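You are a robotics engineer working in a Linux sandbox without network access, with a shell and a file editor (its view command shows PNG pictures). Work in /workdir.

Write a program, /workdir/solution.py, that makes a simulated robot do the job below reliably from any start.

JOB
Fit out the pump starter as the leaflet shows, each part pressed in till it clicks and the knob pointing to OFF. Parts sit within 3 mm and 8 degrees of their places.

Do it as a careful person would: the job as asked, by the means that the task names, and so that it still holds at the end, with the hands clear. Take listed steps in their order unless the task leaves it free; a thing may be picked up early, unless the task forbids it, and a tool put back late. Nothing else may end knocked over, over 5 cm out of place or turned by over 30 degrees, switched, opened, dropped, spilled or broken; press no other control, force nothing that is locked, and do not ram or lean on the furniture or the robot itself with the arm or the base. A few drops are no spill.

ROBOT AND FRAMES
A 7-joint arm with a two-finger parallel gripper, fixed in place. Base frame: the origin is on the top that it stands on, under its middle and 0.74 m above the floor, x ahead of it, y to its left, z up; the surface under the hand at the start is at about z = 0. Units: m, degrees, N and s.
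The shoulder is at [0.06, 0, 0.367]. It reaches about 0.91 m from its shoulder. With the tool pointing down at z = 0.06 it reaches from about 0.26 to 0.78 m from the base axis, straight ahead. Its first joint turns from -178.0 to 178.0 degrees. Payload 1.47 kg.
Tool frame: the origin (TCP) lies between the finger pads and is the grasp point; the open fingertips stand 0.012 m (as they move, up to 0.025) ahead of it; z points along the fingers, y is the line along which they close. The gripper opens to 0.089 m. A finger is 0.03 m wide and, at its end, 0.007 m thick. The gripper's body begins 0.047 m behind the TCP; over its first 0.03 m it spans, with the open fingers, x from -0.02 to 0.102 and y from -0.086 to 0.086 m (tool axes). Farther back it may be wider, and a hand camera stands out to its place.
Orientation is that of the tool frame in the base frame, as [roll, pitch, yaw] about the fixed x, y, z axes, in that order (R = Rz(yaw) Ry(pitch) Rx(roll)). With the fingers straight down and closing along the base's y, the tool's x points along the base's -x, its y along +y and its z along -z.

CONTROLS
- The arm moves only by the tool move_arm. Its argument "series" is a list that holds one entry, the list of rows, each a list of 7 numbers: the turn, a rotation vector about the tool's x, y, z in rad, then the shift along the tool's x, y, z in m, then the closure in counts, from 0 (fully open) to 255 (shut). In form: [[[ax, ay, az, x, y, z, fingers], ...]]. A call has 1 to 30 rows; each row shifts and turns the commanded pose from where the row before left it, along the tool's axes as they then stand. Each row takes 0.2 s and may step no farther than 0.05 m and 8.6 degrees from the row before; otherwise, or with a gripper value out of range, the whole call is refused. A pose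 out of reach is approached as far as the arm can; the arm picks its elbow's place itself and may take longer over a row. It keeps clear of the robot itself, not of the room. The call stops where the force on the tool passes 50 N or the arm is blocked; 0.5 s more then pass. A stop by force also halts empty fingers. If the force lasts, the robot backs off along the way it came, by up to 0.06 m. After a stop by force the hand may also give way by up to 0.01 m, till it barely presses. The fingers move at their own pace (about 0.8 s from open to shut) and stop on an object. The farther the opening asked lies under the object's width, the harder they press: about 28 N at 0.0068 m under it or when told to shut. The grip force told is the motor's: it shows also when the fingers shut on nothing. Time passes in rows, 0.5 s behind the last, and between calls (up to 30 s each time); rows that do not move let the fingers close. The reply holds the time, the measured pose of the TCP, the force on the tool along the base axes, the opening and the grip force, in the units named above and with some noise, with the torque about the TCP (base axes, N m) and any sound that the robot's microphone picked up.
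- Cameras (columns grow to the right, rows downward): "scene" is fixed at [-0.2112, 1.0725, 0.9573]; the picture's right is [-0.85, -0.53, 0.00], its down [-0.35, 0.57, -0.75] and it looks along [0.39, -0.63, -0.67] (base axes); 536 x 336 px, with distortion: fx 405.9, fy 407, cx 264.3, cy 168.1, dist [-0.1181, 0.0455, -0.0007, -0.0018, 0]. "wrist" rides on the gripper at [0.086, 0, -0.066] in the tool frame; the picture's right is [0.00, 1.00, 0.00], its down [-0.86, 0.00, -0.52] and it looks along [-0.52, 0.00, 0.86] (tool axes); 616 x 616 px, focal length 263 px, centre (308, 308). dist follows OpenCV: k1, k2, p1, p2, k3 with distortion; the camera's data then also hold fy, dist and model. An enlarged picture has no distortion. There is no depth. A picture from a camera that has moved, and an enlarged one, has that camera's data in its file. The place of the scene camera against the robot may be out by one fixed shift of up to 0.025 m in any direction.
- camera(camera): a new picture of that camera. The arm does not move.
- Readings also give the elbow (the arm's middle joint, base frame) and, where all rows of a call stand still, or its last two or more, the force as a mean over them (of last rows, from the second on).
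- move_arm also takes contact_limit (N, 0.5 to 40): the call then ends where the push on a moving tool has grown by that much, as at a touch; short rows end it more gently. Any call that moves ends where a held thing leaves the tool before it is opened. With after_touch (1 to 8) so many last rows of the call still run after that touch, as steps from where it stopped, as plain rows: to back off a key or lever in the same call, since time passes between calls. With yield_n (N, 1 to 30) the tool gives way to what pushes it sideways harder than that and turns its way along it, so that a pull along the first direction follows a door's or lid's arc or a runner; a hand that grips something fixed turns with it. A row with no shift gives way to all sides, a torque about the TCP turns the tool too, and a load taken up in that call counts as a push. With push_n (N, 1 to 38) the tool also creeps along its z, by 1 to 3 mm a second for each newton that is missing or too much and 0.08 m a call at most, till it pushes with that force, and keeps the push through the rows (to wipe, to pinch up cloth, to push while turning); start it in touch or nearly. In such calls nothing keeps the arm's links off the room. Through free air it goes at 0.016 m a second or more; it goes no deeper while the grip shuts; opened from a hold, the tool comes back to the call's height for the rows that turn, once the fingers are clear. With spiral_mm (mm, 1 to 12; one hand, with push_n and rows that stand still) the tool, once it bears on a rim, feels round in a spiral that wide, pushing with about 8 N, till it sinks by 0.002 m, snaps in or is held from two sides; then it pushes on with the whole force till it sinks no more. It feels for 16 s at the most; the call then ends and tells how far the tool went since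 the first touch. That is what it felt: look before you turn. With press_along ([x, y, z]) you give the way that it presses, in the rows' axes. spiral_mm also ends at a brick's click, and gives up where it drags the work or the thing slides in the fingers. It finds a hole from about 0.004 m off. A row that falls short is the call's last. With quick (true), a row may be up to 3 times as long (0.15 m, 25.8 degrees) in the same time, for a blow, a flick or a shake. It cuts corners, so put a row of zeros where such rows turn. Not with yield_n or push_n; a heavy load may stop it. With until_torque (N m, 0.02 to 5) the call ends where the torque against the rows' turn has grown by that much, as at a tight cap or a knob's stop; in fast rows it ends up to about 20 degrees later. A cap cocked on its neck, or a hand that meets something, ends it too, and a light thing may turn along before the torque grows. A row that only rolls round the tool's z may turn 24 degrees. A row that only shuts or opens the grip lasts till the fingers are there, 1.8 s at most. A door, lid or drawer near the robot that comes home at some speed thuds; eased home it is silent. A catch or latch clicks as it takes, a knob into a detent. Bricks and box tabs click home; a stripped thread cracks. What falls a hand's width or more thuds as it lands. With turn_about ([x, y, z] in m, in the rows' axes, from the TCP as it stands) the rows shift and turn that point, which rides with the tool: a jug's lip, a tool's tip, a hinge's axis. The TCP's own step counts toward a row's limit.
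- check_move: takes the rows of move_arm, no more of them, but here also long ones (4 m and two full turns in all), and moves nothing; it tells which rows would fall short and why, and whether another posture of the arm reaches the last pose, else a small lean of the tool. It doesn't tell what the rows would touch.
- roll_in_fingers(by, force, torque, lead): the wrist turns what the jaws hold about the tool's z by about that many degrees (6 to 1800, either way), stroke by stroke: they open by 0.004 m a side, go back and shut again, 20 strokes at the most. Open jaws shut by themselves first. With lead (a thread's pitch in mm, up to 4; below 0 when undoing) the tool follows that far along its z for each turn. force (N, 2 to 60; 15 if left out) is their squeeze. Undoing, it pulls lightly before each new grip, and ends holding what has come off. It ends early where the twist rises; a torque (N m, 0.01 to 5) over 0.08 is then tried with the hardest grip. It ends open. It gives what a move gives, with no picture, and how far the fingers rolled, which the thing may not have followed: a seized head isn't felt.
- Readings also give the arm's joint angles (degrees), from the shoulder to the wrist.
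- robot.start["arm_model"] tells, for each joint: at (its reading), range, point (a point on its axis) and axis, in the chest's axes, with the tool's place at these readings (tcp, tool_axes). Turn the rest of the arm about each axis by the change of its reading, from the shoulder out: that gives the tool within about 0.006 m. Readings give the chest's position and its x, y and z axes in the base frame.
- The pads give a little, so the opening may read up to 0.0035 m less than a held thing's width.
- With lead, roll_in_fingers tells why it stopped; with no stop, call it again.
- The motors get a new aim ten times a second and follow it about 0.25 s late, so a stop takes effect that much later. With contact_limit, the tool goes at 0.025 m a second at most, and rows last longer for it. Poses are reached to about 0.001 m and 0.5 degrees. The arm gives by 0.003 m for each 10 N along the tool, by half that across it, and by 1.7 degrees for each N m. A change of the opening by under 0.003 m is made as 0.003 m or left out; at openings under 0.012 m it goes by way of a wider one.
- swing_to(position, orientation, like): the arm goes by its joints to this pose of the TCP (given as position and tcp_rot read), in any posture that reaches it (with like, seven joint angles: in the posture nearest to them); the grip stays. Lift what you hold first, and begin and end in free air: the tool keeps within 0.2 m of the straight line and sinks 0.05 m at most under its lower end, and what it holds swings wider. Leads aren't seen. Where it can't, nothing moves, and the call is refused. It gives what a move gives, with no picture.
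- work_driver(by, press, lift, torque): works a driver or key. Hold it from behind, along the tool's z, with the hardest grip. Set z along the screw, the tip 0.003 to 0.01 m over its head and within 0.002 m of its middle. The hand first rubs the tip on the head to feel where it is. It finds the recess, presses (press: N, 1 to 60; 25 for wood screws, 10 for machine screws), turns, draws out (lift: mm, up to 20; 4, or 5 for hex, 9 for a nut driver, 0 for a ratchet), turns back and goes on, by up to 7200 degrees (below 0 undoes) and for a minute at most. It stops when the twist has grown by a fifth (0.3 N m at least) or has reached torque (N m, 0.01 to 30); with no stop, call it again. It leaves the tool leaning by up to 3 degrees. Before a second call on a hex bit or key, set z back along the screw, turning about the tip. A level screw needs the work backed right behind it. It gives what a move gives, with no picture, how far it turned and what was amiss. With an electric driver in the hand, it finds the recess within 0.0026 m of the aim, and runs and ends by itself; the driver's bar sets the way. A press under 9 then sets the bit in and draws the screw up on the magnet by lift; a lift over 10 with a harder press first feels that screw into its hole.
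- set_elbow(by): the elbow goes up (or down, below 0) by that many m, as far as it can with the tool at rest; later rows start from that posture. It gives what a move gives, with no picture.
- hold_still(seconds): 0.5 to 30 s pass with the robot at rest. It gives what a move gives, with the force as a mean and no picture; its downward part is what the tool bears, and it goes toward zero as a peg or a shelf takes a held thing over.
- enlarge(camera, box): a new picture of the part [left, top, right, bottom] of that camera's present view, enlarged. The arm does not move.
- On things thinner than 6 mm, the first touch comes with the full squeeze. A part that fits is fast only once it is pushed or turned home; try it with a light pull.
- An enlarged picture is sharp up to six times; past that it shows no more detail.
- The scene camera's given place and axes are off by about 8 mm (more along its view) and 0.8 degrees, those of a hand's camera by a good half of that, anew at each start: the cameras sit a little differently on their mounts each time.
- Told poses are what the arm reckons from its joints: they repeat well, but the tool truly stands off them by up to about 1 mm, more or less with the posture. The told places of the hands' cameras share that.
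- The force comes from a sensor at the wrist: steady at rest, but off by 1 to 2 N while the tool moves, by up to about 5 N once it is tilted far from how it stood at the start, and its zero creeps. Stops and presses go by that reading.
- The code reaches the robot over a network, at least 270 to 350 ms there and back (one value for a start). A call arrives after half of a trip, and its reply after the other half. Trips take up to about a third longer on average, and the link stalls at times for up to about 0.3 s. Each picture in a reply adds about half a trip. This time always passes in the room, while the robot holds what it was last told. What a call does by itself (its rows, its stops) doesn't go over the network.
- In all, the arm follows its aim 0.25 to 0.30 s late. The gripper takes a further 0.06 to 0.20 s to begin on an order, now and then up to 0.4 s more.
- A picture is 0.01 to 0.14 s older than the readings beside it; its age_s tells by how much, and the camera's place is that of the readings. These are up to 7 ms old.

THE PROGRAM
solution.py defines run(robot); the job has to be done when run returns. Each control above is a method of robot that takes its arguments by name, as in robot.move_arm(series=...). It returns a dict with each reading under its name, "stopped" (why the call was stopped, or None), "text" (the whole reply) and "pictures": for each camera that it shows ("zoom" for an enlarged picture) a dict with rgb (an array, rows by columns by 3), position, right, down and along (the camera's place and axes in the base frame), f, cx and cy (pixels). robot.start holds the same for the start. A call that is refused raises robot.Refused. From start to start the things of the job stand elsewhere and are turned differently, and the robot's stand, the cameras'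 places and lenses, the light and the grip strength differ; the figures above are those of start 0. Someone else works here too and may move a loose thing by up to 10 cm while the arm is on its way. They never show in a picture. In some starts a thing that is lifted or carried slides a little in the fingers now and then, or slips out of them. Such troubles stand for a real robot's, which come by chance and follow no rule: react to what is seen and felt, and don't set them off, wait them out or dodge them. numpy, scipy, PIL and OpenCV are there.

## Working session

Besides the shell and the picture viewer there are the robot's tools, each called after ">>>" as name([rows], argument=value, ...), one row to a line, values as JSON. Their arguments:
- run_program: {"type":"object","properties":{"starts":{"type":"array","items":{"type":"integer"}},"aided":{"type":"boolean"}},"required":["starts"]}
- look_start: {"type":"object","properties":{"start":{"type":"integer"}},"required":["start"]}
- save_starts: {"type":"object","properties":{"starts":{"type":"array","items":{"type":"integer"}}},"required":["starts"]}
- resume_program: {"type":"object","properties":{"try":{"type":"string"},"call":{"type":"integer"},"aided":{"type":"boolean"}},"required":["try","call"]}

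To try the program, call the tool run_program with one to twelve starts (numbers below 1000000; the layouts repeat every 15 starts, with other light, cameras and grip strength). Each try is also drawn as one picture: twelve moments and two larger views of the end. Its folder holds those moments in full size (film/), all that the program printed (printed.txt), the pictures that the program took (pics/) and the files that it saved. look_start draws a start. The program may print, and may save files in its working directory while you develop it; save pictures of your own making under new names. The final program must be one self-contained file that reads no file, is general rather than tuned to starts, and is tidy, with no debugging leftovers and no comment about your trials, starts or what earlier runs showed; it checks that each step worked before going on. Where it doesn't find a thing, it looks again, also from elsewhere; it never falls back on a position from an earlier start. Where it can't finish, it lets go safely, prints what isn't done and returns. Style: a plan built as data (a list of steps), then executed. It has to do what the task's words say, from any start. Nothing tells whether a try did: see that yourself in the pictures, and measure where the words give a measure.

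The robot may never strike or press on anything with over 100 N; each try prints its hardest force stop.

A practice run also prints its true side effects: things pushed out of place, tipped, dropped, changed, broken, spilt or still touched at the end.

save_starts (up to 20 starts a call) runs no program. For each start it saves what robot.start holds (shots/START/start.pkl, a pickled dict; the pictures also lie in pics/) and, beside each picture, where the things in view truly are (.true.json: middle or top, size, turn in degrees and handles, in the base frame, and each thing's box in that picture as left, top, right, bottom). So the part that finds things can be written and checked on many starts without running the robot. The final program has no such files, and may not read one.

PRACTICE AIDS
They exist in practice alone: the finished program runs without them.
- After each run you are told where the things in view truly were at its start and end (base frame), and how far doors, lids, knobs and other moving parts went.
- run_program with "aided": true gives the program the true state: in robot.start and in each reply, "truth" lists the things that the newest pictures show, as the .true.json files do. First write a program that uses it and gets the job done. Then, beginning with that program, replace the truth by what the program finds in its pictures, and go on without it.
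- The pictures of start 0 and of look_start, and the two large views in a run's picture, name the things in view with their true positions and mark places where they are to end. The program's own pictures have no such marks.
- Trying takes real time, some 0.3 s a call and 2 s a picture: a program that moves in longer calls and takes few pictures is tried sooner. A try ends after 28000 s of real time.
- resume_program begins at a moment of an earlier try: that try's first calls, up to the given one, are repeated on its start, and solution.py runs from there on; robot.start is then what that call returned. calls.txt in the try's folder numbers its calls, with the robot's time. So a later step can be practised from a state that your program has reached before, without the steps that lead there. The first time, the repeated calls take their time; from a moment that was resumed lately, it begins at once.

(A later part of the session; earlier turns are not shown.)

```bash
cd /workdir; grep -nE "SETBACK|stopped|POSTURE|move #|LOSE|REFUSED|CLICK|none|inspect" runs/031_start72/trace.txt | cut -c1-230 | tail -52; for s in 73 62 76; do echo "## $s"; grep -E -A1 "CLICK|limit" runs/031_start$s/trace.txt | grep -E "inspect|limit" | cut -c1-150; done
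```

```text
1:   #13 POSTURE [-15.  -0.  -0. 148.  14.  25. -47.] [-3.5, -0.7, -12.2, 147.9, 13.5, 24.9, -47.1]
4: move #86 bench -24>-24 w31 skew0 c2.4 from [0.24 0.08] to [0.31 0.1 ]
9: move #107 SEAT 12>12 w15 skew0 c0.5 from [ 0.29 -0.23] to [ 0.45 -0.  ]
16:     6.9:-0 5.9:2 1.8:-0 1.3:3 1.1:9 1.0:13 1.0:18 0.9:25(4) 0.8:28 -0.2:33* -> CLICK [-0.92 0.57 -0.35 -0.20 -0.82 -0.15] F [ 0.3 -1.  -1.5]
17:  inspect #138 a0.95 s0.76 [0.28 0.18 0.36 0.14 0.02 0.06]
19: move #160 SEAT 25>25 w26 skew0 c2.2 from [0.31 0.1 ] to [ 0.37 -0.04]
26:     8.2:0 6.0:0 2.5:0 1.2:2 1.1:9 1.0:12 -> none [0.64 0.56 1.06 -0.13 -0.16 -0.25] F [-0.8 -0.2  4.2]
27:  inspect #190 a1.00 s0.66 [0.37 0.98 0.51 0.19 -0.14 -0.23]
28:  inspect #193 a0.99 s1.00 [-0.05 1.11 0.51 -0.52 -0.07 -0.68]
29:   #197 POSTURE [-13.  -2.  -0. 150.  14.  47.  -8.] [1.0, -1.9, -14.4, 150.2, 13.7, 47.0, -7.7]
31:   #209 t335 move_arm stopped in row 1: the force on the tool passed its limit at 101 N (the readings are from after the stop); the commanded pose is now the measured one F [-1.7, -0.8, 4.5]
32:     9.7:-0 7.1:-0 4.7:-0 2.6:-0 0.0:2 -0.2:9 -0.4:13 -0.5:19(5) -1.0:25 -0.3:5* -> CLICK [0.39 -0.68 -0.85 -0.23 -0.87 -0.32] F [-1.2 -1.3  3.1]
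33:  inspect #213 a0.98 s1.00 [-0.29 0.39 -0.37 -0.77 -1.01 0.05]
34:   #217 POSTURE [ -14.    0.    0.  134.   12.   51. -122.] [0.5, 0.1, -14.8, 133.4, 11.6, 51.3, -122.0]
35: move #232 SEAT -12>-12 w26 skew0 c0.7 from [ 0.37 -0.04] to [ 0.37 -0.04]
43:     8.4:0 8.4:10 -> none [-0.13 0.52 8.54 0.02 0.02 -0.38] F [ 0.3 -0.4  0.9]
44:  inspect #259 a0.98 s0.76 [-0.05 0.27 8.45 -0.26 -0.01 -0.51]
48:     8.6:1 8.4:9 -> none [-0.09 0.60 8.40 -0.05 0.09 0.12] F [ 0.2 -0.3  0.6]
49:   #267 t427 move_arm the tool went since the first touch: [-0.0009, 0.0003, -0.0076] / stopped in row 5: it sank and bears again, or is held from two sides; the commanded pose is now the measured one F [-0.2, 0.3, 1.9]
51:     0.8:4 0.7:12(5) -> none [-0.19 1.10 1.20 -0.19 -0.47 0.06] F [-2.5  0.1 -0.9]
52:  inspect #272 a0.97 s0.76 [0.24 0.37 1.57 0.08 0.01 -0.08]
53:  inspect #275 a0.96 s1.00 [-0.11 0.73 0.80 -0.57 -0.18 6.74]
54:  LOSE knob #279 [ 0.37 -0.04  0.08]
56:   #340 POSTURE [ -7.   1.  -0. 102.  -1.  72.  28.] [-22.6, 0.9, 15.5, 101.8, -0.8, 71.8, 28.5]
57:   #359 POSTURE [ -5.   0.  22. 150.   2.  68.  24.] [10.0, 0.3, 7.5, 149.7, 2.1, 67.8, 24.2]
59:   #375 POSTURE [-77.   0.  -0. 139. -15.  38.  75.] [-62.7, -0.1, -13.9, 138.8, -14.8, 37.6, 75.2]
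63:   #438 t725 swing_to stopped: the force on the tool passed its limit at 88 N (the readings are from after the stop); the commanded pose is now the measured one F [3.5, 1.3, 0.8]
64:   #438 POSTURE [-95.  37.   0.  99. -11.  51. -23.] [-98.9, 40.3, 1.4, 91.8, 2.2, 51.5, -51.9]
65:  SETBACK #438 again the arm stopped on its way (the force on the tool passed its limit at 88 N (the readings are from after the stop); the commanded pose is now the measured one)
66:   #439 t727 swing_to stopped: the force on the tool passed its limit at 50 N (the readings are from after the stop); the commanded pose is now the measured one F [-0.2, -1.2, -0.4]
67:   #439 POSTURE [-98.  26.   0.  99.   3.  59. -52.] [-98.9, 40.0, 1.0, 91.1, 4.1, 53.0, -53.3]
68:  SETBACK #439 again the arm stopped on its way (the force on the tool passed its limit at 50 N (the readings are from after the stop); the commanded pose is now the measured one)
73: move #470 bench 11>12 w26 skew34 c5.6 from [-0.08  0.45] to [0.24 0.27]
74:  LOSE knob #478 [-0.08  0.45  0.  ]
76:  SETBACK #478 again it is not where it was
77:   #487 POSTURE [  22.   -2.    1.  134.   12.   51. -105.] [37.9, -2.1, -15.5, 133.5, 11.3, 50.4, -105.1]
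78:   #488 POSTURE [ -14.    0.    0.  134.   12.   51. -122.] [17.8, 0.1, -32.2, 133.4, 12.1, 51.3, -122.4]
83: move #503 bench 2>-12 w26 skew0 c1.2 from [ 0.59 -0.09] to [ 0.38 -0.23]
84:  LOSE knob #509 [ 0.59 -0.09  0.08]
86:  SETBACK #509 again it is not where it was
## 73
  inspect #122 a0.95 s0.89 [-0.37 -0.23 0.41 0.18 0.07 0.08]
   #186 t295 move_arm stopped in row 1: the force on the tool passed its limit at 50 N (the readings are from after the stop); the commanded pose is n
  inspect #190 a0.99 s0.99 [0.27 0.44 -0.44 -0.92 0.15 0.37]
  inspect #267 a0.98 s0.99 [0.10 0.37 -0.35 -1.05 0.23 1.95]
  inspect #345 a0.98 s1.00 [0.30 0.51 -0.33 -0.88 0.15 1.04]
  inspect #420 a0.99 s0.99 [0.25 0.37 -0.67 -0.82 0.15 -0.50]
  inspect #502 a0.98 s0.99 [0.26 0.65 -0.35 -1.01 0.16 0.42]
  inspect #569 a0.98 s0.99 [0.30 0.48 -0.39 -0.88 0.15 0.55]
  inspect #646 a0.98 s0.99 [0.26 0.46 -0.47 -0.83 0.12 0.99]
## 62
  inspect #113 a0.93 s0.86 [-0.06 -0.09 -0.57 0.17 -0.07 0.08]
  inspect #228 a1.00 s1.00 [-0.20 -0.84 -0.96 0.38 0.15 -0.46]
  inspect #299 a0.99 s1.00 [-0.20 -0.66 -1.06 0.32 0.13 0.07]
  inspect #365 a0.99 s1.00 [-0.11 -0.76 -0.79 0.38 0.14 -0.27]
  inspect #435 a0.99 s1.00 [-0.31 -0.65 -1.27 0.34 0.13 0.21]
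  inspect #505 a0.99 s1.00 [-0.20 -0.68 -1.10 0.27 0.13 0.14]
  inspect #575 a0.99 s1.00 [-0.20 -0.91 -1.33 0.48 0.14 -0.68]
  inspect #648 a1.00 s1.00 [-0.10 -0.96 -1.24 0.44 0.17 -0.50]
## 76
  inspect #112 a0.94 s0.90 [-0.21 -0.04 -0.14 0.20 0.00 0.06]
  inspect #204 a1.00 s1.00 [-0.06 -0.31 -0.88 0.16 0.03 -0.61]
  inspect #266 a0.99 s0.99 [0.06 0.36 -0.66 -0.89 0.10 0.08]
  inspect #338 a0.98 s0.99 [0.10 0.54 -0.76 -0.90 0.15 0.69]
  inspect #407 a0.98 s0.99 [0.06 0.34 -0.82 -1.02 0.08 0.22]
   #476 t713 move_arm stopped in row 1: the force on the tool passed its limit at 50 N (the readings are from after the stop); the commanded pose is n
  inspect #480 a0.98 s0.99 [-0.11 0.39 -0.67 -0.94 0.09 0.48]
  inspect #541 a0.98 s0.99 [0.15 0.46 -0.73 -0.66 0.13 1.37]
  inspect #599 a0.98 s0.99 [-0.13 0.41 -0.67 -0.74 0.13 0.23]
```

View /workdir/runs/031_start72/film.png

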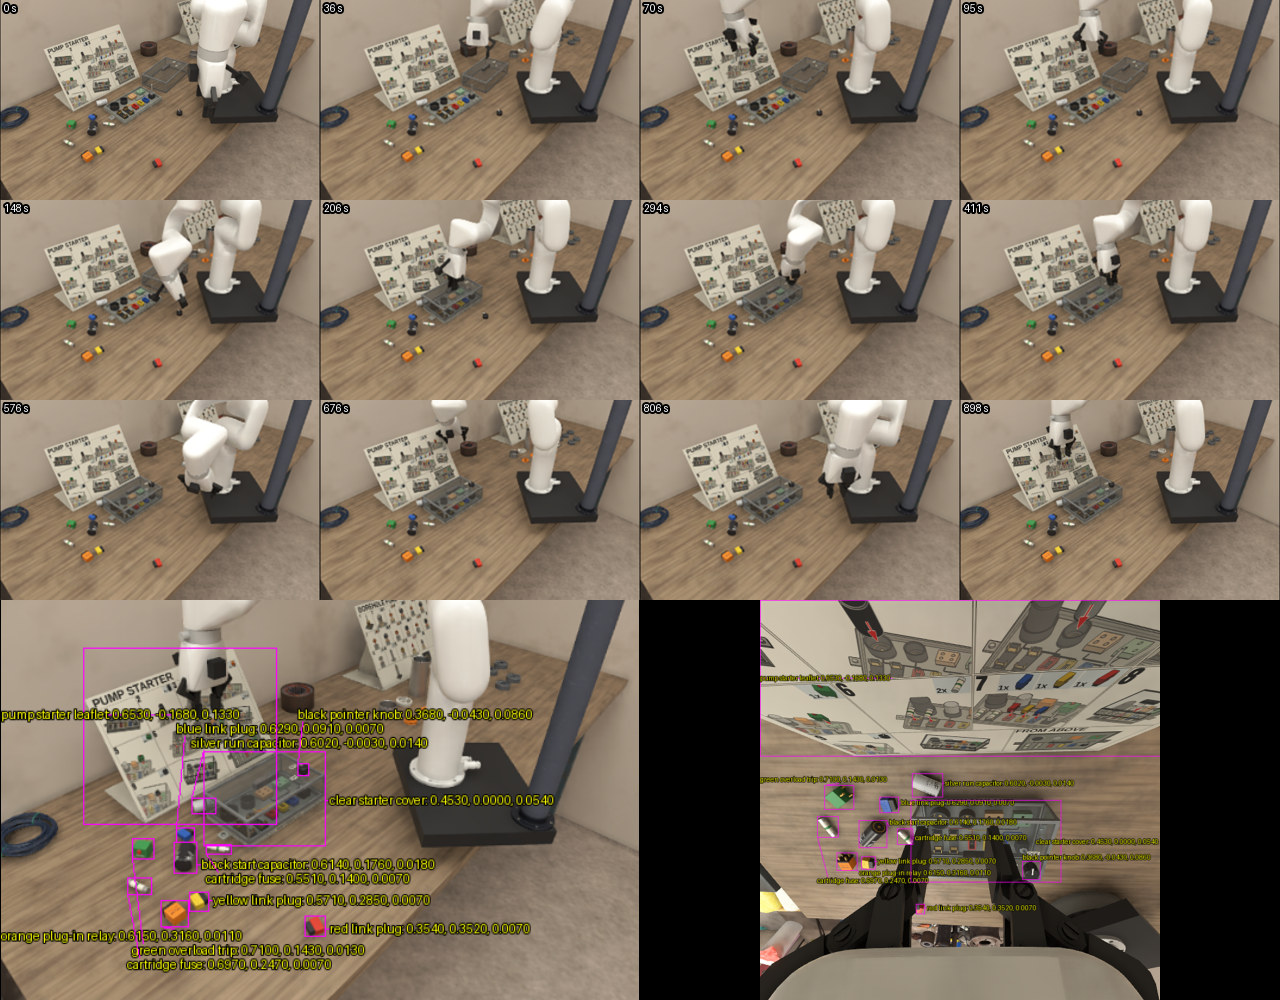

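```bash
cd /workdir; wc -l src/*.py; cat src/a_head.py src/b_shapes.py src/c_things.py
```

```text
    94 src/a_head.py
    90 src/b_shapes.py
   201 src/c_things.py
   193 src/d_view.py
   414 src/e_find.py
   126 src/f_arm.py
   466 src/g_room.py
   123 src/h_hand.py
   309 src/i_scout.py
   353 src/j_job.py
    56 src/k_plan.py
  2425 total
"""Fit out the pump starter as its leaflet shows.

The hand camera is calibrated on the starter's base, and every thing is found by fitting a
model of its shape to pictures. A part that lies on its side is stood up on a free spot of the
bench, taken from above, looked at in the fingers and pressed home. The cover and the knob follow.
"""
import copy
import itertools
import math
from dataclasses import dataclass, field, replace
from functools import cache, partial

import cv2
import numpy as np
from scipy import ndimage, optimize
from scipy.sparse import csgraph
from scipy.spatial import ConvexHull
from scipy.spatial.transform import Rotation

MM = 1e-3
X, Y, Z = np.eye(3)
RANDOM = np.random.default_rng(0)


# ---------------------------------------------------------------------------------------------
# Poses (4 x 4 matrices)
# ---------------------------------------------------------------------------------------------

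def unit(v):
    return v / max(np.linalg.norm(v), 1e-12)


def turn_by(rotvec):
    return cv2.Rodrigues(np.asarray(rotvec, float))[0]


def turn_of(rot):
    return Rotation.from_matrix(rot).as_rotvec()


def turn(axis, degrees):
    return turn_by(np.asarray(axis, float) * math.radians(degrees))


def pose(place=(0, 0, 0), rot=np.eye(3)):
    out = np.eye(4)
    out[:3, :3], out[:3, 3] = rot, place
    return out


def inverse(frame):
    return pose(-frame[:3, :3].T @ frame[:3, 3], frame[:3, :3].T)


def carry(frame, points):
    return np.asarray(points, float) @ frame[:3, :3].T + frame[:3, 3]


def shifted(frame, by):
    return pose(frame[:3, 3] + by, frame[:3, :3])


def raised(frame, by):
    return shifted(frame, by * Z)


def nudged(frame, step):
    """The pose shifted by step[:3] and turned by step[3:] about its own origin."""
    return pose(frame[:3, 3] + step[:3], turn_by(step[3:]) @ frame[:3, :3])


def step_between(a, b):
    return np.r_[b[:3, 3] - a[:3, 3], turn_of(b[:3, :3] @ a[:3, :3].T)]


def gap_between(a, b):
    """Distance (m) and angle (degrees) between two poses."""
    step = step_between(a, b)
    return np.linalg.norm(step[:3]), math.degrees(np.linalg.norm(step[3:]))


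def heading(v):
    return math.degrees(math.atan2(v[1], v[0]))


def angle_between(a, b):
    return math.degrees(math.acos(np.clip(unit(a) @ unit(b), -1, 1)))


def spread(shift_mm, turn_degrees):
    """Standard deviations of a pose: three shifts and three turns."""
    return np.r_[np.broadcast_to(shift_mm, 3) * MM, np.radians(np.broadcast_to(turn_degrees, 3))]


# ---------------------------------------------------------------------------------------------
# Shapes (given in mm, kept in m)
# ---------------------------------------------------------------------------------------------

class Solid:
    """A convex piece of a thing."""

    def __init__(self, points_mm, paint=None, outlined=True, turned=False):
        hull = ConvexHull(np.asarray(points_mm, float) * MM)
        self.paint, self.outlined, self.turned = paint, outlined, turned
        self.corners = hull.points[hull.vertices]
        _, first = np.unique(hull.equations.round(6), axis=0, return_index=True)
        self.planes = hull.equations[first]
        face, side = np.nonzero(hull.neighbors > np.arange(len(hull.neighbors))[:, None])
        normals = np.stack([hull.equations[face, :3], hull.equations[hull.neighbors[face, side], :3]], 1)
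        ends = np.stack([hull.simplices[face, (side + 1) % 3], hull.simplices[face, (side + 2) % 3]], 1)
        bent = (normals[:, 0] * normals[:, 1]).sum(1) < 0.9999
        self.edges, self.edge_normals = hull.points[ends[bent]], normals[bent]

    def outline(self, eye):
        facing = (self.edge_normals * (eye - self.edges[:, :1])).sum(2) > 0
        return self.edges[facing[:, 0] != facing[:, 1]]

    def hides(self, points, eye, grow=-0.15 * MM):
        """Which points have this solid between themselves and the eye."""
        near = points @ self.planes[:, :3].T + self.planes[:, 3] - grow
        far = eye @ self.planes[:, :3].T + self.planes[:, 3] - grow
        cut = near / np.where(np.abs(near - far) < 1e-12, 1e-12, near - far)
        enter = np.where(near > 0, np.where(far < 0, cut, 2), 0).max(1)
        leave = np.where((far > 0) & (near <= 0), cut, 1).min(1)
        return enter < leave


def block(size, z, paint=None, at=(0, 0), rounding=0, outlined=True):
    """A box of that size in x and y between the two heights z, with rounded edges if asked."""
    half = np.array([size[0], size[1], z[1] - z[0]]) / 2 - rounding
    bulge = [rounding * unit(np.array(v)) for v in itertools.product((0, 1.0), repeat=3) if any(v)]
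    middle = np.array([*at, (z[0] + z[1]) / 2])
    points = [middle + (half + b) * s for s in itertools.product((-1, 1), repeat=3) for b in bulge]
    return Solid(np.unique(points, axis=0), paint, outlined)


def circle(diameter, z, at=(0, 0), sides=32):
    a = np.linspace(0, 2 * np.pi, sides, endpoint=False)
    return np.c_[at[0] + diameter / 2 * np.cos(a), at[1] + diameter / 2 * np.sin(a), np.full(sides, z)]


def rectangle(size, z, at=(0, 0)):
    return np.array([[at[0] + sx * size[0] / 2, at[1] + sy * size[1] / 2, z]
                     for sx, sy in ((-1, -1), (1, -1), (1, 1), (-1, 1))])


def lathe(profile, paint=None, at=(0, 0), sides=32):
    """A turned piece from its (diameter, height) pairs."""
    return Solid(np.vstack([circle(d, z, at, sides) for d, z in profile]), paint, turned=True)


class Shape:
    """Solids, and lines on them where the colour changes: (closed polygon, the way it faces)."""

    def __init__(self, solids, lines=()):
        self.solids = solids
        self.lines = [(np.stack([p, np.roll(p, -1, 0)], 1) * MM, facing) for p, facing in lines]
        self.corners = np.vstack([s.corners for s in solids])
        self.low, self.high = self.corners.min(0), self.corners.max(0)
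        self.middle = (self.low + self.high) / 2
        self.radius = np.linalg.norm(self.corners - self.middle, axis=1).max()
        self.round = all(s.turned for s in solids)  # a spin about its z does not show

    def lowest(self, frame):
        return carry(frame, self.corners)[:, 2].min()

    def contour(self, eye, spacing):
        """Points on the edges that the eye sees, and the edges' directions there."""
        edges = [s.outline(eye) for s in self.solids if s.outlined]
        edges += [e for e, facing in self.lines if facing is None or unit(eye - e[0, 0]) @ facing > 0.2]
        edges = np.concatenate(edges)
        along = edges[:, 1] - edges[:, 0]
        length = np.linalg.norm(along, axis=1)
        run = np.cumsum(length)
        marks = np.arange(spacing / 2, run[-1], spacing)
        k = np.searchsorted(run, marks)
        points = edges[k, 1] - along[k] * ((run[k] - marks) / length[k])[:, None]
        seen = ~self.hides(points, eye)
        return points[seen], (along[k] / length[k, None])[seen]

    def hides(self, points, eye, grow=-0.15 * MM):
        return np.any([s.hides(points, eye, grow) for s in self.solids], axis=0)


# ---------------------------------------------------------------------------------------------
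# The starter and its parts. In the starter's frame x runs towards the switch, y towards the
# row of capacitors. A part's origin lies under its middle when it stands as it is fitted.
# ---------------------------------------------------------------------------------------------

CUPS = {"black": ((-84, 36), 43, 30), "silver": ((-28, 36), 35, 28)}  # place, diameter, height
RELAY_AT, TRIP_AT, SHAFT_AT = (25, 36), (81, 36), (91, -32)
RELAY_PINS = [(x, y) for x in (-9, 9) for y in (-6, 6)]
TRIP_PINS = [(-10, -7), (10, -7), (0, 8)]
LINKS_AT = {"red": (-17, -31), "yellow": (17, -31), "blue": (51, -31)}
FUSES_AT = [(-94, -31), (-58, -31)]
OFF_LABEL, ON_LABEL = ((22, 11), (91, 2)), ((18, 11), (59, -32))  # size, place on the cover


def starter_shape():
    solids = [block((240, 150), (0, 8)), block((25.5, 25.5), (8, 29.7), at=SHAFT_AT, rounding=1.5),
              lathe([(15.7, 30), (15.7, 35.7)], at=SHAFT_AT),
              lathe([(6, 35), (6, 79), (4, 80)], at=SHAFT_AT, sides=16)]
    solids += [block((3, 142), (8, 20), at=(x, 0), outlined=False) for x in (-114.5, 114.5)]
    solids += [block((232, 3), (8, 20), at=(0, y), outlined=False) for y in (-69.5, 69.5)]
    solids += [lathe([(d - 0.2, 8.5), (d - 0.2, top)], at=at) for at, d, top in CUPS.values()]
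    solids += [block(size, z, at=(x, 0), outlined=False)
               for x in (-132, 132) for size, z in (((22, 23), (0, 4)), ((9, 9), (4, 7)))]
    lines = []
    for at, pins, hole in ((RELAY_AT, RELAY_PINS, 5.5), (TRIP_AT, TRIP_PINS, 5.2)):
        solids.append(block((36, 30), (8, 22), at=at, outlined=False))
        lines += [(rectangle((36, 30), 22, at), Z)] + [(circle(hole, 22, np.add(at, p)), Z) for p in pins]
    for at in LINKS_AT.values():
        solids.append(block((18.8, 31.8), (9, 22), at=at))
        lines.append((rectangle((11.5, 24.5), 22, at), Z))
    for x, y in FUSES_AT:
        solids.append(block((22, 60), (8, 12.4), at=(x, y)))
        solids += [block((1.5, 8.6), (13, 26), at=(x + a, y + b)) for a in (-8.45, 8.45) for b in (-20, 20)]
        solids += [block((14, 3), (12, 21), at=(x, y + b), outlined=False) for b in (-28, 28)]
    return Shape(solids, lines)


def pins_at(places):
    return [lathe([(3, 0), (5, 1), (5, 10)], "gold", at, sides=10) for at in places]


def can_shape(diameter, height, paint):
    return Shape([lathe([(diameter - 3, 0), (diameter, 1.5), (diameter, height - 1.5), (diameter - 3, height)],
                        paint)])


def link_shape(paint):
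    foot = np.vstack([rectangle((8.9, 21.9), 0), rectangle((11.1, 24.1), 1.1), rectangle((11.1, 24.1), 10)])
    return Shape([block((14.2, 30), (10, 28), paint, rounding=1.5), Solid(foot, "black")])


def fuse_shape():
    caps = [lathe([(14, 15.9 * s), (14, 25 * s), (13, 25.5 * s)], "white", sides=24) for s in (-1, 1)]
    cuts = ((-15.9, -2.7, "white"), (-2.7, 2.7, "green"), (2.7, 15.9, "white"))
    return Shape(caps + [lathe([(13.55, a), (13.55, b)], paint, sides=24) for a, b, paint in cuts])


STARTER = starter_shape()
RELAY = Shape([block((29, 22), (15, 44), "orange", rounding=1.2), block((29.6, 23), (10, 15), "black", rounding=0.4),
               *pins_at(RELAY_PINS)])
TRIP = Shape([block((32, 26), (10, 37), "green", rounding=1.3), lathe([(9, 37), (9, 42)], "red", (0, 5), sides=20),
              *pins_at(TRIP_PINS)])
KNOB = Shape([lathe([(26, 0), (26, 15), (24, 16)], "black", sides=28),
              block((6, 8), (0, 16), "black", (0, 14), rounding=1), block((2.2, 17), (16, 16.2), "white", (0, 8.5))],
             [(circle(8.7, 0), -Z)])
COVER = Shape([block((240, 150), (0, 63)), block((69, 15), (62, 80), rounding=1.5)],
              [(rectangle((228, 138), 63), Z), (circle(24, 63.2, SHAFT_AT), Z), (circle(10, 63.2, SHAFT_AT), Z)]
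              + [(rectangle(size, 63.1, at), Z) for size, at in (OFF_LABEL, ON_LABEL)])
LEAFLET, LEAFLET_SLOPE = Shape([block((424, 330), (-10, 0), at=(0, 163))]), turn(X, 54)
WALL, WALL_BEHIND_LEAFLET = Shape([block((3000, 400), (0, 2000), at=(0, 200))]), 0.19
STAND = Shape([block((280, 380), (65, 100), at=(0, 60)), lathe([(150, 100), (150, 440)], at=(60, 0)),
               lathe([(150, 0), (150, 65)], at=(0, 0)), lathe([(80, 100), (80, 1400)], at=(-110, 210))])


UPRIGHT, UPSIDE_DOWN, ON_BACK, ON_FRONT = np.eye(3), turn(X, 180), turn(X, 90), turn(X, -90)
ON_LEFT, ON_RIGHT, ON_BUTTON = turn(Y, -90), turn(Y, 90), turn(X, 158)
HALF_TURNS = [np.eye(3), turn(Z, 180)]
ANY_TURN = [turn(Z, a) for a in range(0, 360, 15)]


@dataclass(eq=False)
class Pinch:
    """A pair of faces for the jaws; face holds points on the plane midway between them."""
    closing: np.ndarray
    width: float
    face: np.ndarray
    cost: float  # how ill it suits putting the part in; if endless, it only serves to raise it from its side


@dataclass(eq=False)
class Kind:
    shape: Shape
    paint: str  # the colour it is spotted by
    patch: tuple  # least and most area of that colour, mm^2
    rests: list  # the ways it can lie on the bench
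    pinches: list
    alike: list  # the turns that leave it looking the same
    travel: float  # from first meeting its socket to home, mm
    tips: float  # how far above its origin the fingertips stay when it goes in, mm
    up: np.ndarray = field(default_factory=lambda: Z)  # its axis that points up when it is fitted
    headroom: float = 25  # how far above its socket it is brought along, mm
    cradle: float = 0.0  # how far above its socket's mouth it still lies safely, mm
    straddle: float = 0.0  # the opening at which the fingertips press on it
    lettered: bool = False  # only the marks on it tell its top from its foot
    floors: tuple = ()  # (direction, height) of its own faces that the fingertips must stay above
    spins: bool = False  # its socket does not set the way it points
    least_share: float = 0.15  # how well its colours have to agree with a picture

    def nearest_up(self, direction):
        """The axis, or the upward direction of a way of lying on its side, that is nearest to this one."""
        sides = [rest[2] for rest in self.rests if abs(rest[2, 2]) < 0.1]
        return max([*np.eye(3), *-np.eye(3), *sides], key=lambda up: up @ direction)

    def level_closings(self, up, tipping=False):
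        return [(pinch, sign * pinch.closing) for pinch in self.pinches for sign in (1, -1)
                if abs(pinch.closing @ up) < 0.05 and (tipping and abs(up[2]) < 0.1 or pinch.cost < np.inf)]


def flat_pinch(axis, size, z, cost=0.0, at=(0, 0)):
    """The pinch along one axis of a block."""
    extent = np.array([*size, z[1] - z[0]]) * MM
    marks = [[0] if k == axis else np.linspace(-0.45, 0.45, 9) * extent[k] for k in range(3)]
    face = np.array(list(itertools.product(*marks))) + np.array([*at, np.mean(z)]) * MM
    return Pinch(np.eye(3)[axis], extent[axis], face, cost)


def round_pinch(diameter, z, angle, cost=0.0):
    """The pinch across a cylinder, at that angle from its x."""
    pinch, rot = flat_pinch(0, (diameter, 2), z, cost), turn(Z, angle)
    return replace(pinch, closing=rot @ X, face=pinch.face @ rot.T)


def cylinder_pinches(diameter, z, side_cost=0.0):
    return [*(round_pinch(diameter, z, a, side_cost) for a in (0, 90)), flat_pinch(2, [0.7 * diameter] * 2, z)]


def block_pinches(size, z, costs):
    return [flat_pinch(axis, size, z, cost) for axis, cost in enumerate(costs)]


def can_kind(diameter, height, paint, patch, travel):
    return Kind(can_shape(diameter, height, paint), paint, patch, [ON_BACK, UPRIGHT],
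                cylinder_pinches(diameter, (0, height)), ANY_TURN, travel, travel + 7, lettered=True)


def link_kind(paint):
    return Kind(link_shape(paint), paint, (200, 1300), [ON_RIGHT, UPRIGHT, UPSIDE_DOWN, ON_BACK],
                [*block_pinches((14, 30), (10, 28), (0, 1)), flat_pinch(2, (11, 22), (0, 28))], HALF_TURNS, 10, 14)


BLACK_CAN = can_kind(36, 56, "black", (850, 4600), 18)
SILVER_CAN = can_kind(28, 50, "white", (520, 3200), 16)
RELAY_KIND = Kind(RELAY, "orange", (350, 2400), [ON_BACK, UPRIGHT, UPSIDE_DOWN, ON_LEFT],
                  [*block_pinches((29, 22), (15, 44), (1, 0)), flat_pinch(2, (21, 15), (0, 44))], HALF_TURNS, 10, 19)
TRIP_KIND = Kind(TRIP, "green", (500, 2600), [ON_BACK, ON_FRONT, UPRIGHT, ON_BUTTON, ON_LEFT, ON_RIGHT],
                 block_pinches((32, 26), (10, 37), (1, 0)), [np.eye(3)], 10, 16, straddle=16 * MM)
FUSE_KIND = Kind(fuse_shape(), "green", (20, 260), [ON_BACK], cylinder_pinches(14, (-25.5, 25.5), side_cost=3),
                 [np.eye(3), turn(Y, 180)], 8.5, -4.2, up=Y, cradle=2.5, least_share=0)
KNOB_KIND = Kind(KNOB, "black", (380, 1400),
                 [UPRIGHT, UPSIDE_DOWN, *(ON_BACK @ turn(Z, a) for a in (0, -35, 35, -53, 53, -90, 90, -127, 127))],
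                 [*(round_pinch(26, (0, 16), a, abs(a) / 100) for a in (0, -18, 18, -35, 35)),
                  *(round_pinch(26, (0, 16), a, np.inf) for a in (-53, 53)),
                  flat_pinch(1, (2, 31), (0, 16), 3, (0, 2.5)), flat_pinch(2, (18, 18), (0, 16))], [np.eye(3)], 8, 3.5,
                 spins=True)
COVER_KIND = Kind(COVER, "grey", (0, 0), [UPRIGHT], [flat_pinch(1, (30, 15), (63, 80))], [np.eye(3)], 7, 66,
                  headroom=93, floors=((Z, 66 * MM),))


@dataclass(eq=False)
class Part:
    name: str
    kind: Kind
    seat: np.ndarray  # its pose in the starter's frame when it is home
    frame: np.ndarray = None  # its pose when last seen
    lost_at: np.ndarray = None  # where it was when it went missing
    in_socket: bool = False
    clicked: bool = False
    firm: bool = False  # it has borne the full force at the height of its seat
    fitted: bool = False
    hints: list = field(default_factory=list)  # places where its colour has shown since it went missing
    failed_grips: list = field(default_factory=list)  # tool poses


def seat_at(at, z, rot=np.eye(3)):
    return pose(np.array([*at, z]) * MM, rot)


def leaflet_parts():
    """The parts in the leaflet's order. At its seat the knob points along y, to the OFF label."""
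    return [Part("start capacitor", BLACK_CAN, seat_at(CUPS["black"][0], 12)),
            Part("run capacitor", SILVER_CAN, seat_at(CUPS["silver"][0], 12)),
            Part("relay", RELAY_KIND, seat_at(RELAY_AT, 12)),
            Part("overload trip", TRIP_KIND, seat_at(TRIP_AT, 12)),
            Part("first fuse", FUSE_KIND, seat_at(FUSES_AT[0], 23, ON_BACK)),
            Part("second fuse", FUSE_KIND, seat_at(FUSES_AT[1], 23, ON_BACK)),
            *[Part(f"{paint} link plug", link_kind(paint), seat_at(LINKS_AT[paint], 12))
              for paint in ("blue", "yellow", "red")],
            Part("cover", COVER_KIND, seat_at((0, 0), 14)),
            Part("knob", KNOB_KIND, seat_at(SHAFT_AT, 77))]
```

```bash
cd /workdir; cat src/j_job.py src/k_plan.py
```

```text
# ---------------------------------------------------------------------------------------------
# The job
# ---------------------------------------------------------------------------------------------

UNMOVED = spread(0.05, 0.05)
JUST_GRIPPED = spread([2, 0.5, 0.4], [0.5, 0.5, 5])  # across the jaws' line, along it, and upward
IN_FINGERS = spread([3, 0.3, 3], [0.5, 8, 0.5])  # along the tool's axes
SLIGHTLY = spread([1, 1, 0.5], [0.15, 0.15, 0.3])
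IN_SOCKET = spread([0.5, 0.5, 3], [2, 2, 2])
RIM_FORCE, LIGHT_FORCE, LIFT_FORCE, FULL_FORCE = 9.0, 12.0, 20.0, 46.0


class Fitter(Scout):
    """Takes the parts to their seats."""

    def __init__(self, robot):
        super().__init__(robot)
        self.held = self.grip = None

    def planner(self, part, frame=None):
        return Planner(self.navigator(part), self.hand.posture, part.kind, part.frame if frame is None else frame,
                       self.starter @ part.seat, part.failed_grips)

    def view_of(self, part, frame):
        shape = part.kind.shape
        return self.hand.look(carry(frame, shape.middle), shape.radius + 0.02, self.screens(part))

    def confirm(self, part, expected):
        """The part's pose from the present view; it has to rest about where it is expected."""
        kind, view = part.kind, self.view_of(part, expected)
        fit = fit_edges(kind.shape, expected, [view], ON_BENCH, (4, 2, 1, 0.6))
        if fit.agreement < 0.85 and kind is not COVER_KIND:
            middle, level = carry(expected, kind.shape.middle), max(kind.shape.lowest(expected), 0)
            anew, share = find_part(kind, view, middle, self.bench, level)
            if anew and anew.agreement > fit.agreement + 0.1 and anew.seen > 0.7 and share > kind.least_share:
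                fit = anew
        fit = righted(kind, [view], fit, doubt=0.04)
        if fit.agreement < 0.55 or fit.seen < 0.3:
            self.lose(part)
            raise Setback("it is not where it was")
        part.frame = afloat(kind.shape, fit.frame)

    def keep_hold(self, hold):
        self.grip.hold, self.load = hold, load_balls(self.held.kind.shape, hold)

    def first_hold(self, part, source):
        """The part's pose in the fingers that have just shut on it, while the bench still bears it."""
        view = self.view_of(part, source)
        shut, across = view.tool @ self.grip.hold, unit(np.cross(view.tool[:3, 1], Z))
        axes = np.c_[across, np.cross(Z, across), Z]
        if gap_between(source, shut)[1] < 3:
            guesses, leeway = [shifted(shut, (source - shut)[2, 3] * Z)], JUST_GRIPPED
        else:
            guesses, leeway = [nudged(source, step_between(source, shut) * k / 3) for k in range(4)], spread(3, 6)
        fits = [fit_edges(part.kind.shape, guess, [view], leeway, (3, 1.5, 0.7), axes=axes) for guess in guesses]
        fit = max(fits, key=lambda f: f.agreement)
        if fit.agreement > 0.45:
            self.keep_hold(inverse(view.tool) @ fit.frame)

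    def is_holding(self):
        return self.held is not None and self.hand.opening > self.grip.width - 5 * MM

    def keep_grip(self):
        if not self.is_holding():
            raise Setback("it has slipped out of the fingers")

    def check_hold(self):
        """See that the part is still in the fingers, and follow it if it has slid."""
        hand, part = self.hand, self.held
        self.keep_grip()
        view, shape = self.view_of(part, hand.tool @ self.grip.hold), part.kind.shape
        expected, axes = view.tool @ self.grip.hold, view.tool[:3, :3]
        stay = fit_edges(shape, expected, [view], UNMOVED, (0.7,))
        if stay.agreement > 0.85:
            return
        pivots = [view.tool @ pose(rot=turn(Y, a)) @ self.grip.hold for a in (0, -8, 8)]
        fits = [fit_edges(shape, raised(guess, -drop * MM), [view], IN_FINGERS, (3, 1.5, 0.7), axes=axes)
                for guess in pivots for drop in range(-4, 25, 4)]
        fit = max(fits, key=lambda f: f.agreement - 10 * gap_between(expected, f.frame)[0])
        if fit.agreement > max(stay.agreement + 0.15, 0.5):
            self.keep_hold(inverse(view.tool) @ fit.frame)
        elif stay.agreement < 0.3:
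            raise Setback("it has shifted in the fingers")

    def approach(self, part, grip):
        """Bring the open hand over the part; whether that still lies as the grip was planned for."""
        self.hand.set_fingers(grip.pick.opening)
        self.go(grip.pick.posture)
        self.confirm(part, grip.source)
        far, angle = gap_between(part.frame, grip.source)
        return far < 5 * MM and angle < 8

    def take(self, part, grip):
        hand, source = self.hand, part.frame
        grasp = source @ inverse(grip.source) @ grip.pick.tool
        pick = replace(grip.pick, tool=grasp, hover=shifted(grasp, (grip.pick.hover - grip.pick.tool)[:3, 3]))
        hand.glide(pick.hover)
        if not hand.glide(grasp, 0.005, contact_limit=8) and gap_between(hand.tool, grasp)[0] > 2.5 * MM:
            self.back_off(part, pick, "the fingers met something")
        hand.set_fingers(0)
        skew = math.radians(gap_between(grasp @ grip.hold, source)[1])
        if not -4 * MM < hand.opening - grip.width < 2 * MM + 0.03 * math.sin(skew):
            self.back_off(part, pick, "the fingers did not close on it")
        self.held, self.grip = part, replace(grip, source=source, pick=pick)
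        self.keep_hold(grip.hold)
        self.first_hold(part, source)
        if not hand.glide(pick.hover, 0.01, contact_limit=LIFT_FORCE) and hand.touched:
            self.back_off(part, pick, "it is caught on something")
        part.frame = None
        if hand.stopped:
            raise Setback("it has slipped out of the fingers")

    def back_off(self, part, pick, why):
        """Give up a grip that has failed."""
        part.failed_grips.append(pick.tool)
        self.held, self.load = None, np.zeros((0, 4))
        self.hand.set_fingers(pick.opening)
        self.hand.glide(pick.hover, contact_limit=LIFT_FORCE)
        raise Setback(why)

    def let_go(self, frame, place):
        """Open the fingers on a part that is left in this pose, and rise from it."""
        hand, self.held.frame = self.hand, frame
        self.held, self.load = None, np.zeros((0, 4))
        hand.set_fingers(place.opening)
        hand.glide(shifted(hand.aim, (place.hover - place.tool)[:3, 3]), 0.01)

    def put_down(self, move):
        """Set the held part on the bench, by touch."""
        hand = self.hand
        for _ in range(3):
            self.go(move.place.posture)
            self.check_hold()
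            down = move.target @ inverse(self.grip.hold)
            if gap_between(down, move.place.tool)[1] < 5:
                break
            move = self.move_from_hand(move.target)
            if not move:
                raise Setback("it has turned too far in the fingers")
        if hand.glide(raised(down, 0.03), contact_limit=8) and hand.glide(raised(down, 0.004), 0.005, contact_limit=8):
            hand.glide(raised(down, -0.003), 0.6 * MM, contact_limit=3)
        self.keep_grip()
        self.let_go(move.target, move.place)

    def move_from_hand(self, like):
        """A place on the bench for the held part, where it lies as it does in that pose."""
        planner, hand = self.planner(self.held, like), self.hand
        here = Reach(hand.tool, hand.tool, hand.posture, hand.opening, 0)
        return planner.bench_move([(replace(self.grip, pick=here), planner.up)])

    def socket_of(self, part):
        """The part's seat, as the camera sees the starter from here."""
        hand, seat = self.hand, self.starter @ part.seat
        screens = [(p.kind.shape, p.frame) for p in self.parts if p.frame is not None and p.kind is not COVER_KIND]
        if part.kind is not COVER_KIND:
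            screens.append((part.kind.shape, hand.tool @ self.grip.hold))
        view = hand.look(seat[:3, 3], 0.2 if part.kind is COVER_KIND else 0.11, screens)
        fit = fit_edges(STARTER, self.starter, [view], SLIGHTLY, (1.5, 0.8, 0.5))
        return fit.frame @ part.seat if fit.agreement > 0.6 else seat

    def press(self, home, rim, most=FULL_FORCE):
        """Push straight down till it clicks; whether it bore the full force at its seat instead.

        While the tool is above the height rim, a light force ends the push.
        """
        hand = self.hand
        rest, clicks, firm = hand.force, hand.clicks, False
        for _ in range(60):
            force, left = hand.force - rest, (hand.tool - home)[2, 3]
            spare = (RIM_FORCE if left > rim else most) - np.linalg.norm(force)
            firm = spare < 1.5 and abs(left) < 1.5 * MM
            if hand.clicks > clicks or spare < 1.5 or left < -2.5 * MM:
                break
            if not hand.push(np.clip(spare / 3.2, 0.5, 2.5) * MM, force):
                break
        hand.relax()
        return firm

    def feel_for_socket(self):
        hand = self.hand
        hand.run_rows([np.zeros(6)] * 5, push_n=10, spiral_mm=3, press_along=(-hand.tool[2, :3]).tolist())
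        hand.aim = raised(hand.tool, -0.45 * MM * max(hand.force[2], 0))
        hand.relax()

    def insert(self, move):
        """Bring the held part over its socket and push it in; lightly, if sliding in the fingers could spin it."""
        hand, part = self.hand, self.held
        travel, clicks = part.kind.travel * MM, hand.clicks
        rim, most = travel - 2.5 * MM, LIGHT_FORCE if part.kind.spins else FULL_FORCE
        self.go(move.place.posture)
        self.check_hold()
        seat = self.starter @ part.seat
        if gap_between(seat @ inverse(self.grip.hold), move.place.tool)[1] > 10:
            raise Setback("it has turned too far in the fingers")
        hand.glide(raised(seat @ inverse(self.grip.hold), (move.place.hover - move.place.tool)[2, 3]))
        for attempt in range(3):
            if not hand.glide(raised(seat @ inverse(self.grip.hold), travel + 5 * MM), 0.005, contact_limit=8):
                break
            self.check_hold()
            seat = self.socket_of(part)
            home = seat @ inverse(self.grip.hold)
            hand.settle(raised(home, travel + 2.5 * MM))
            self.keep_grip()
            self.press(home, rim, most)
            if attempt and (hand.tool - home)[2, 3] > rim + part.kind.cradle * MM:
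                self.feel_for_socket()
                self.press(home, rim, most)
            self.keep_grip()
            seen = self.seen_in_socket(part) if hand.clicks == clicks else Fit(seat, 1, 1)
            standing = seen.frame if seen.agreement > 0.6 else hand.tool @ self.grip.hold
            if (standing - seat)[2, 3] < rim + part.kind.cradle * MM:
                part.in_socket, part.clicked, part.firm = True, hand.clicks > clicks, False
                return self.let_go(standing, move.place)
        hand.glide(raised(hand.tool, part.kind.headroom * MM), contact_limit=LIFT_FORCE)
        raise Setback("it does not find its socket")

    def press_in(self, part):
        """Press with the fingertips on a part that stands in its socket."""
        hand, reach, clicks = self.hand, self.planner(part).press_reach(), self.hand.clicks
        hand.set_fingers(reach.opening)
        self.go(reach.posture)
        hand.glide(reach.hover)
        hand.settle(raised(reach.tool, (part.kind.travel + 4) * MM))
        part.firm = self.press(reach.tool, (part.kind.travel + 1) * MM)
        part.clicked |= hand.clicks > clicks
        hand.glide(reach.hover, 0.01)
        hand.set_fingers(0.06)

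    def seen_in_socket(self, part):
        """The Fit of a part that stands somewhere on its way into its socket."""
        seat, shape = self.starter @ part.seat, part.kind.shape
        view = self.view_of(part, seat)
        fits = [fit_edges(shape, raised(seat, z * MM), [view], IN_SOCKET, (2, 1, 0.6))
                for z in np.arange(0, part.kind.travel + 3, 3)]
        return righted(part.kind, [view], max(fits, key=lambda f: f.agreement), doubt=0.08)

    def inspect(self, part):
        """Two signs out of three make a part fitted: its click, its firmness, and the sight of it at its seat.

        One that stands askew has to be taken out again.
        """
        seat, fit = self.starter @ part.seat, self.seen_in_socket(part)
        far, angle = gap_between(seat, fit.frame)
        askew = angle > 4.5 + 2 * part.clicked if part.kind.spins else angle > 45 and not part.clicked
        if askew and fit.agreement > 0.55:
            part.in_socket = part.clicked = part.firm = False
        in_place = fit.agreement > 0.45 and far < 2.5 * MM and angle < 6
        part.fitted = sum([part.clicked, part.firm, in_place]) > 1
        part.frame = seat if part.fitted else fit.frame
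        if fit.agreement < 0.4 and not part.clicked:
            self.lose(part)
            raise Setback("it does not stand in its socket")

    def carry_out(self, part, move):
        """Whether the move was made; if not, the part lies otherwise and needs a new one."""
        if not self.approach(part, move.grip):
            return False
        self.take(part, move.grip)
        if move.to_seat:
            self.insert(move)
        else:
            self.put_down(move)
        return True

    @staticmethod
    def is_apart(part, other, frame):
        """Whether the part in that pose would leave the hand room at the other one."""
        return gap_between(frame, other.frame)[0] > part.kind.shape.radius + 0.1

    def make_room_for(self, part):
        """Put aside the loose part that is in the way of this one."""
        loose = [p for p in self.parts if p is not part and p.frame is not None and not p.in_socket]
        for other in sorted(loose, key=lambda p: gap_between(p.frame, part.frame)[0] - p.kind.shape.radius)[:3]:
            frame, other.frame = other.frame, None
            helps = self.planner(part).next_move()
            other.frame = frame
            move = helps and self.planner(other).move_aside(partial(self.is_apart, other, part))
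            if move:
                return self.carry_out(other, move)
        self.look_round(part)
        raise Setback("there is no way to take it")

    def advance(self, part):
        """Take the part one move nearer to being fitted."""
        if part.in_socket:
            self.press_in(part)
        else:
            move = self.planner(part).next_move()
            self.carry_out(part, move) if move else self.make_room_for(part)
        if part.in_socket:
            self.inspect(part)

    def fit(self, part):
        """Get a part home. One that two presses have not brought home is taken out again."""
        if not part.in_socket:
            self.locate(part)
        presses = 0
        for _ in range(12):
            if part.fitted:
                self.last_views = self.views_of_starter()
                return
            presses = presses + 1 if part.in_socket else 0
            part.in_socket &= presses <= 2
            self.advance(part)
        raise Setback("it does not go home")

    def lay_ready(self, part, cover):
        """Move a part if the fitted cover would stand in the way of taking it."""
        self.locate(part)
        frame, cover.frame = cover.frame, self.starter @ cover.seat
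        planner = self.planner(part)
        cover.frame = frame
        move = planner.next_move()
        if move is None or move.cost > 3:
            move = self.planner(part).move_aside(planner.is_handy)
            if move and not self.carry_out(part, move):
                raise Setback("it lies a little differently")

    def withdraw(self):
        """Take the open hand up and away from the work."""
        self.hand.set_fingers(OPENINGS[-1])
        if not self.go_and_face(self.starter[:3, 3], 0.38):
            self.hand.glide(raised(self.hand.tool, 0.1))

    def recover(self):
        """After a setback: set down by touch whatever is still in the fingers, and give the part up for lost."""
        hand, part = self.hand, self.held
        if part is None:
            return
        hand.call("hold_still", seconds=1)
        hand.glide(raised(hand.tool, 0.015), contact_limit=LIFT_FORCE)
        if hand.opening > 4 * MM and not hand.touched:
            back = Move(self.grip, self.grip.source, self.grip.pick, 0)
            move = self.move_from_hand(back.target) or back
            self.go(move.place.posture)
            hand.glide(move.place.hover)
            hand.glide(raised(move.place.tool, -0.01), 0.002, contact_limit=4)
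            self.let_go(move.target, move.place)
        else:
            part.frame, self.held, self.load = hand.tool @ self.grip.hold, None, np.zeros((0, 4))
            hand.set_fingers(self.grip.pick.opening)
            hand.glide(raised(hand.tool, 0.03), contact_limit=LIFT_FORCE)
        self.lose(part)

    def stand_down(self):
        """Leave off: lower what is still held till it rests, open the fingers and rise."""
        hand = self.hand
        if self.is_holding():
            hand.glide(raised(hand.tool, -hand.tool[2, 3]), 0.005, contact_limit=4)
            hand.set_fingers(min(hand.opening + 0.01, OPENINGS[-1]))
        hand.glide(raised(hand.tool, 0.08), 0.005, contact_limit=10)


# ---------------------------------------------------------------------------------------------
# The plan
# ---------------------------------------------------------------------------------------------

@dataclass
class Step:
    """A piece of the job. Its action checks its own outcome and raises a Setback if that is amiss."""
    name: str
    action: partial
    tries: int = 3


def make_plan(fitter):
    *inside, cover, knob = fitter.parts
    return [Step("find the starter", fitter.find_starter),
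            Step("calibrate the hand camera", fitter.calibrate),
            Step("find the leaflet and the wall", fitter.find_leaflet),
            Step("survey the bench", fitter.survey),
            *[Step(f"fit the {part.name}", partial(fitter.fit, part), 12) for part in inside],
            Step("lay the knob ready", partial(fitter.lay_ready, knob, cover), 4),
            Step("fit the cover", partial(fitter.fit, cover), 12),
            Step("fit the knob, pointing to OFF", partial(fitter.fit, knob), 12),
            Step("take the hand clear", fitter.withdraw)]


def attempt(name, action):
    """Whether the action went through."""
    try:
        action()
    except Exception as trouble:
        print(f"{name}: {trouble}")
        return False
    return True


def execute(plan, fitter):
    """Carry out the steps in their order, and give back those that are left undone."""
    for k, step in enumerate(plan):
        for _ in range(step.tries):
            if attempt(step.name, step.action):
                break
            if not any(attempt("free the hand", fitter.recover) for _ in range(3)):
                return plan[k:]
        else:
            return plan[k:]
    return []


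def run(robot):
    fitter = Fitter(robot)
    undone = execute(make_plan(fitter), fitter)
    if undone:
        attempt("stand down", fitter.stand_down)
        print("Not done: " + "; ".join(step.name for step in undone) + ".")
    else:
        print("Every part is pressed home and the knob points to OFF.")
```

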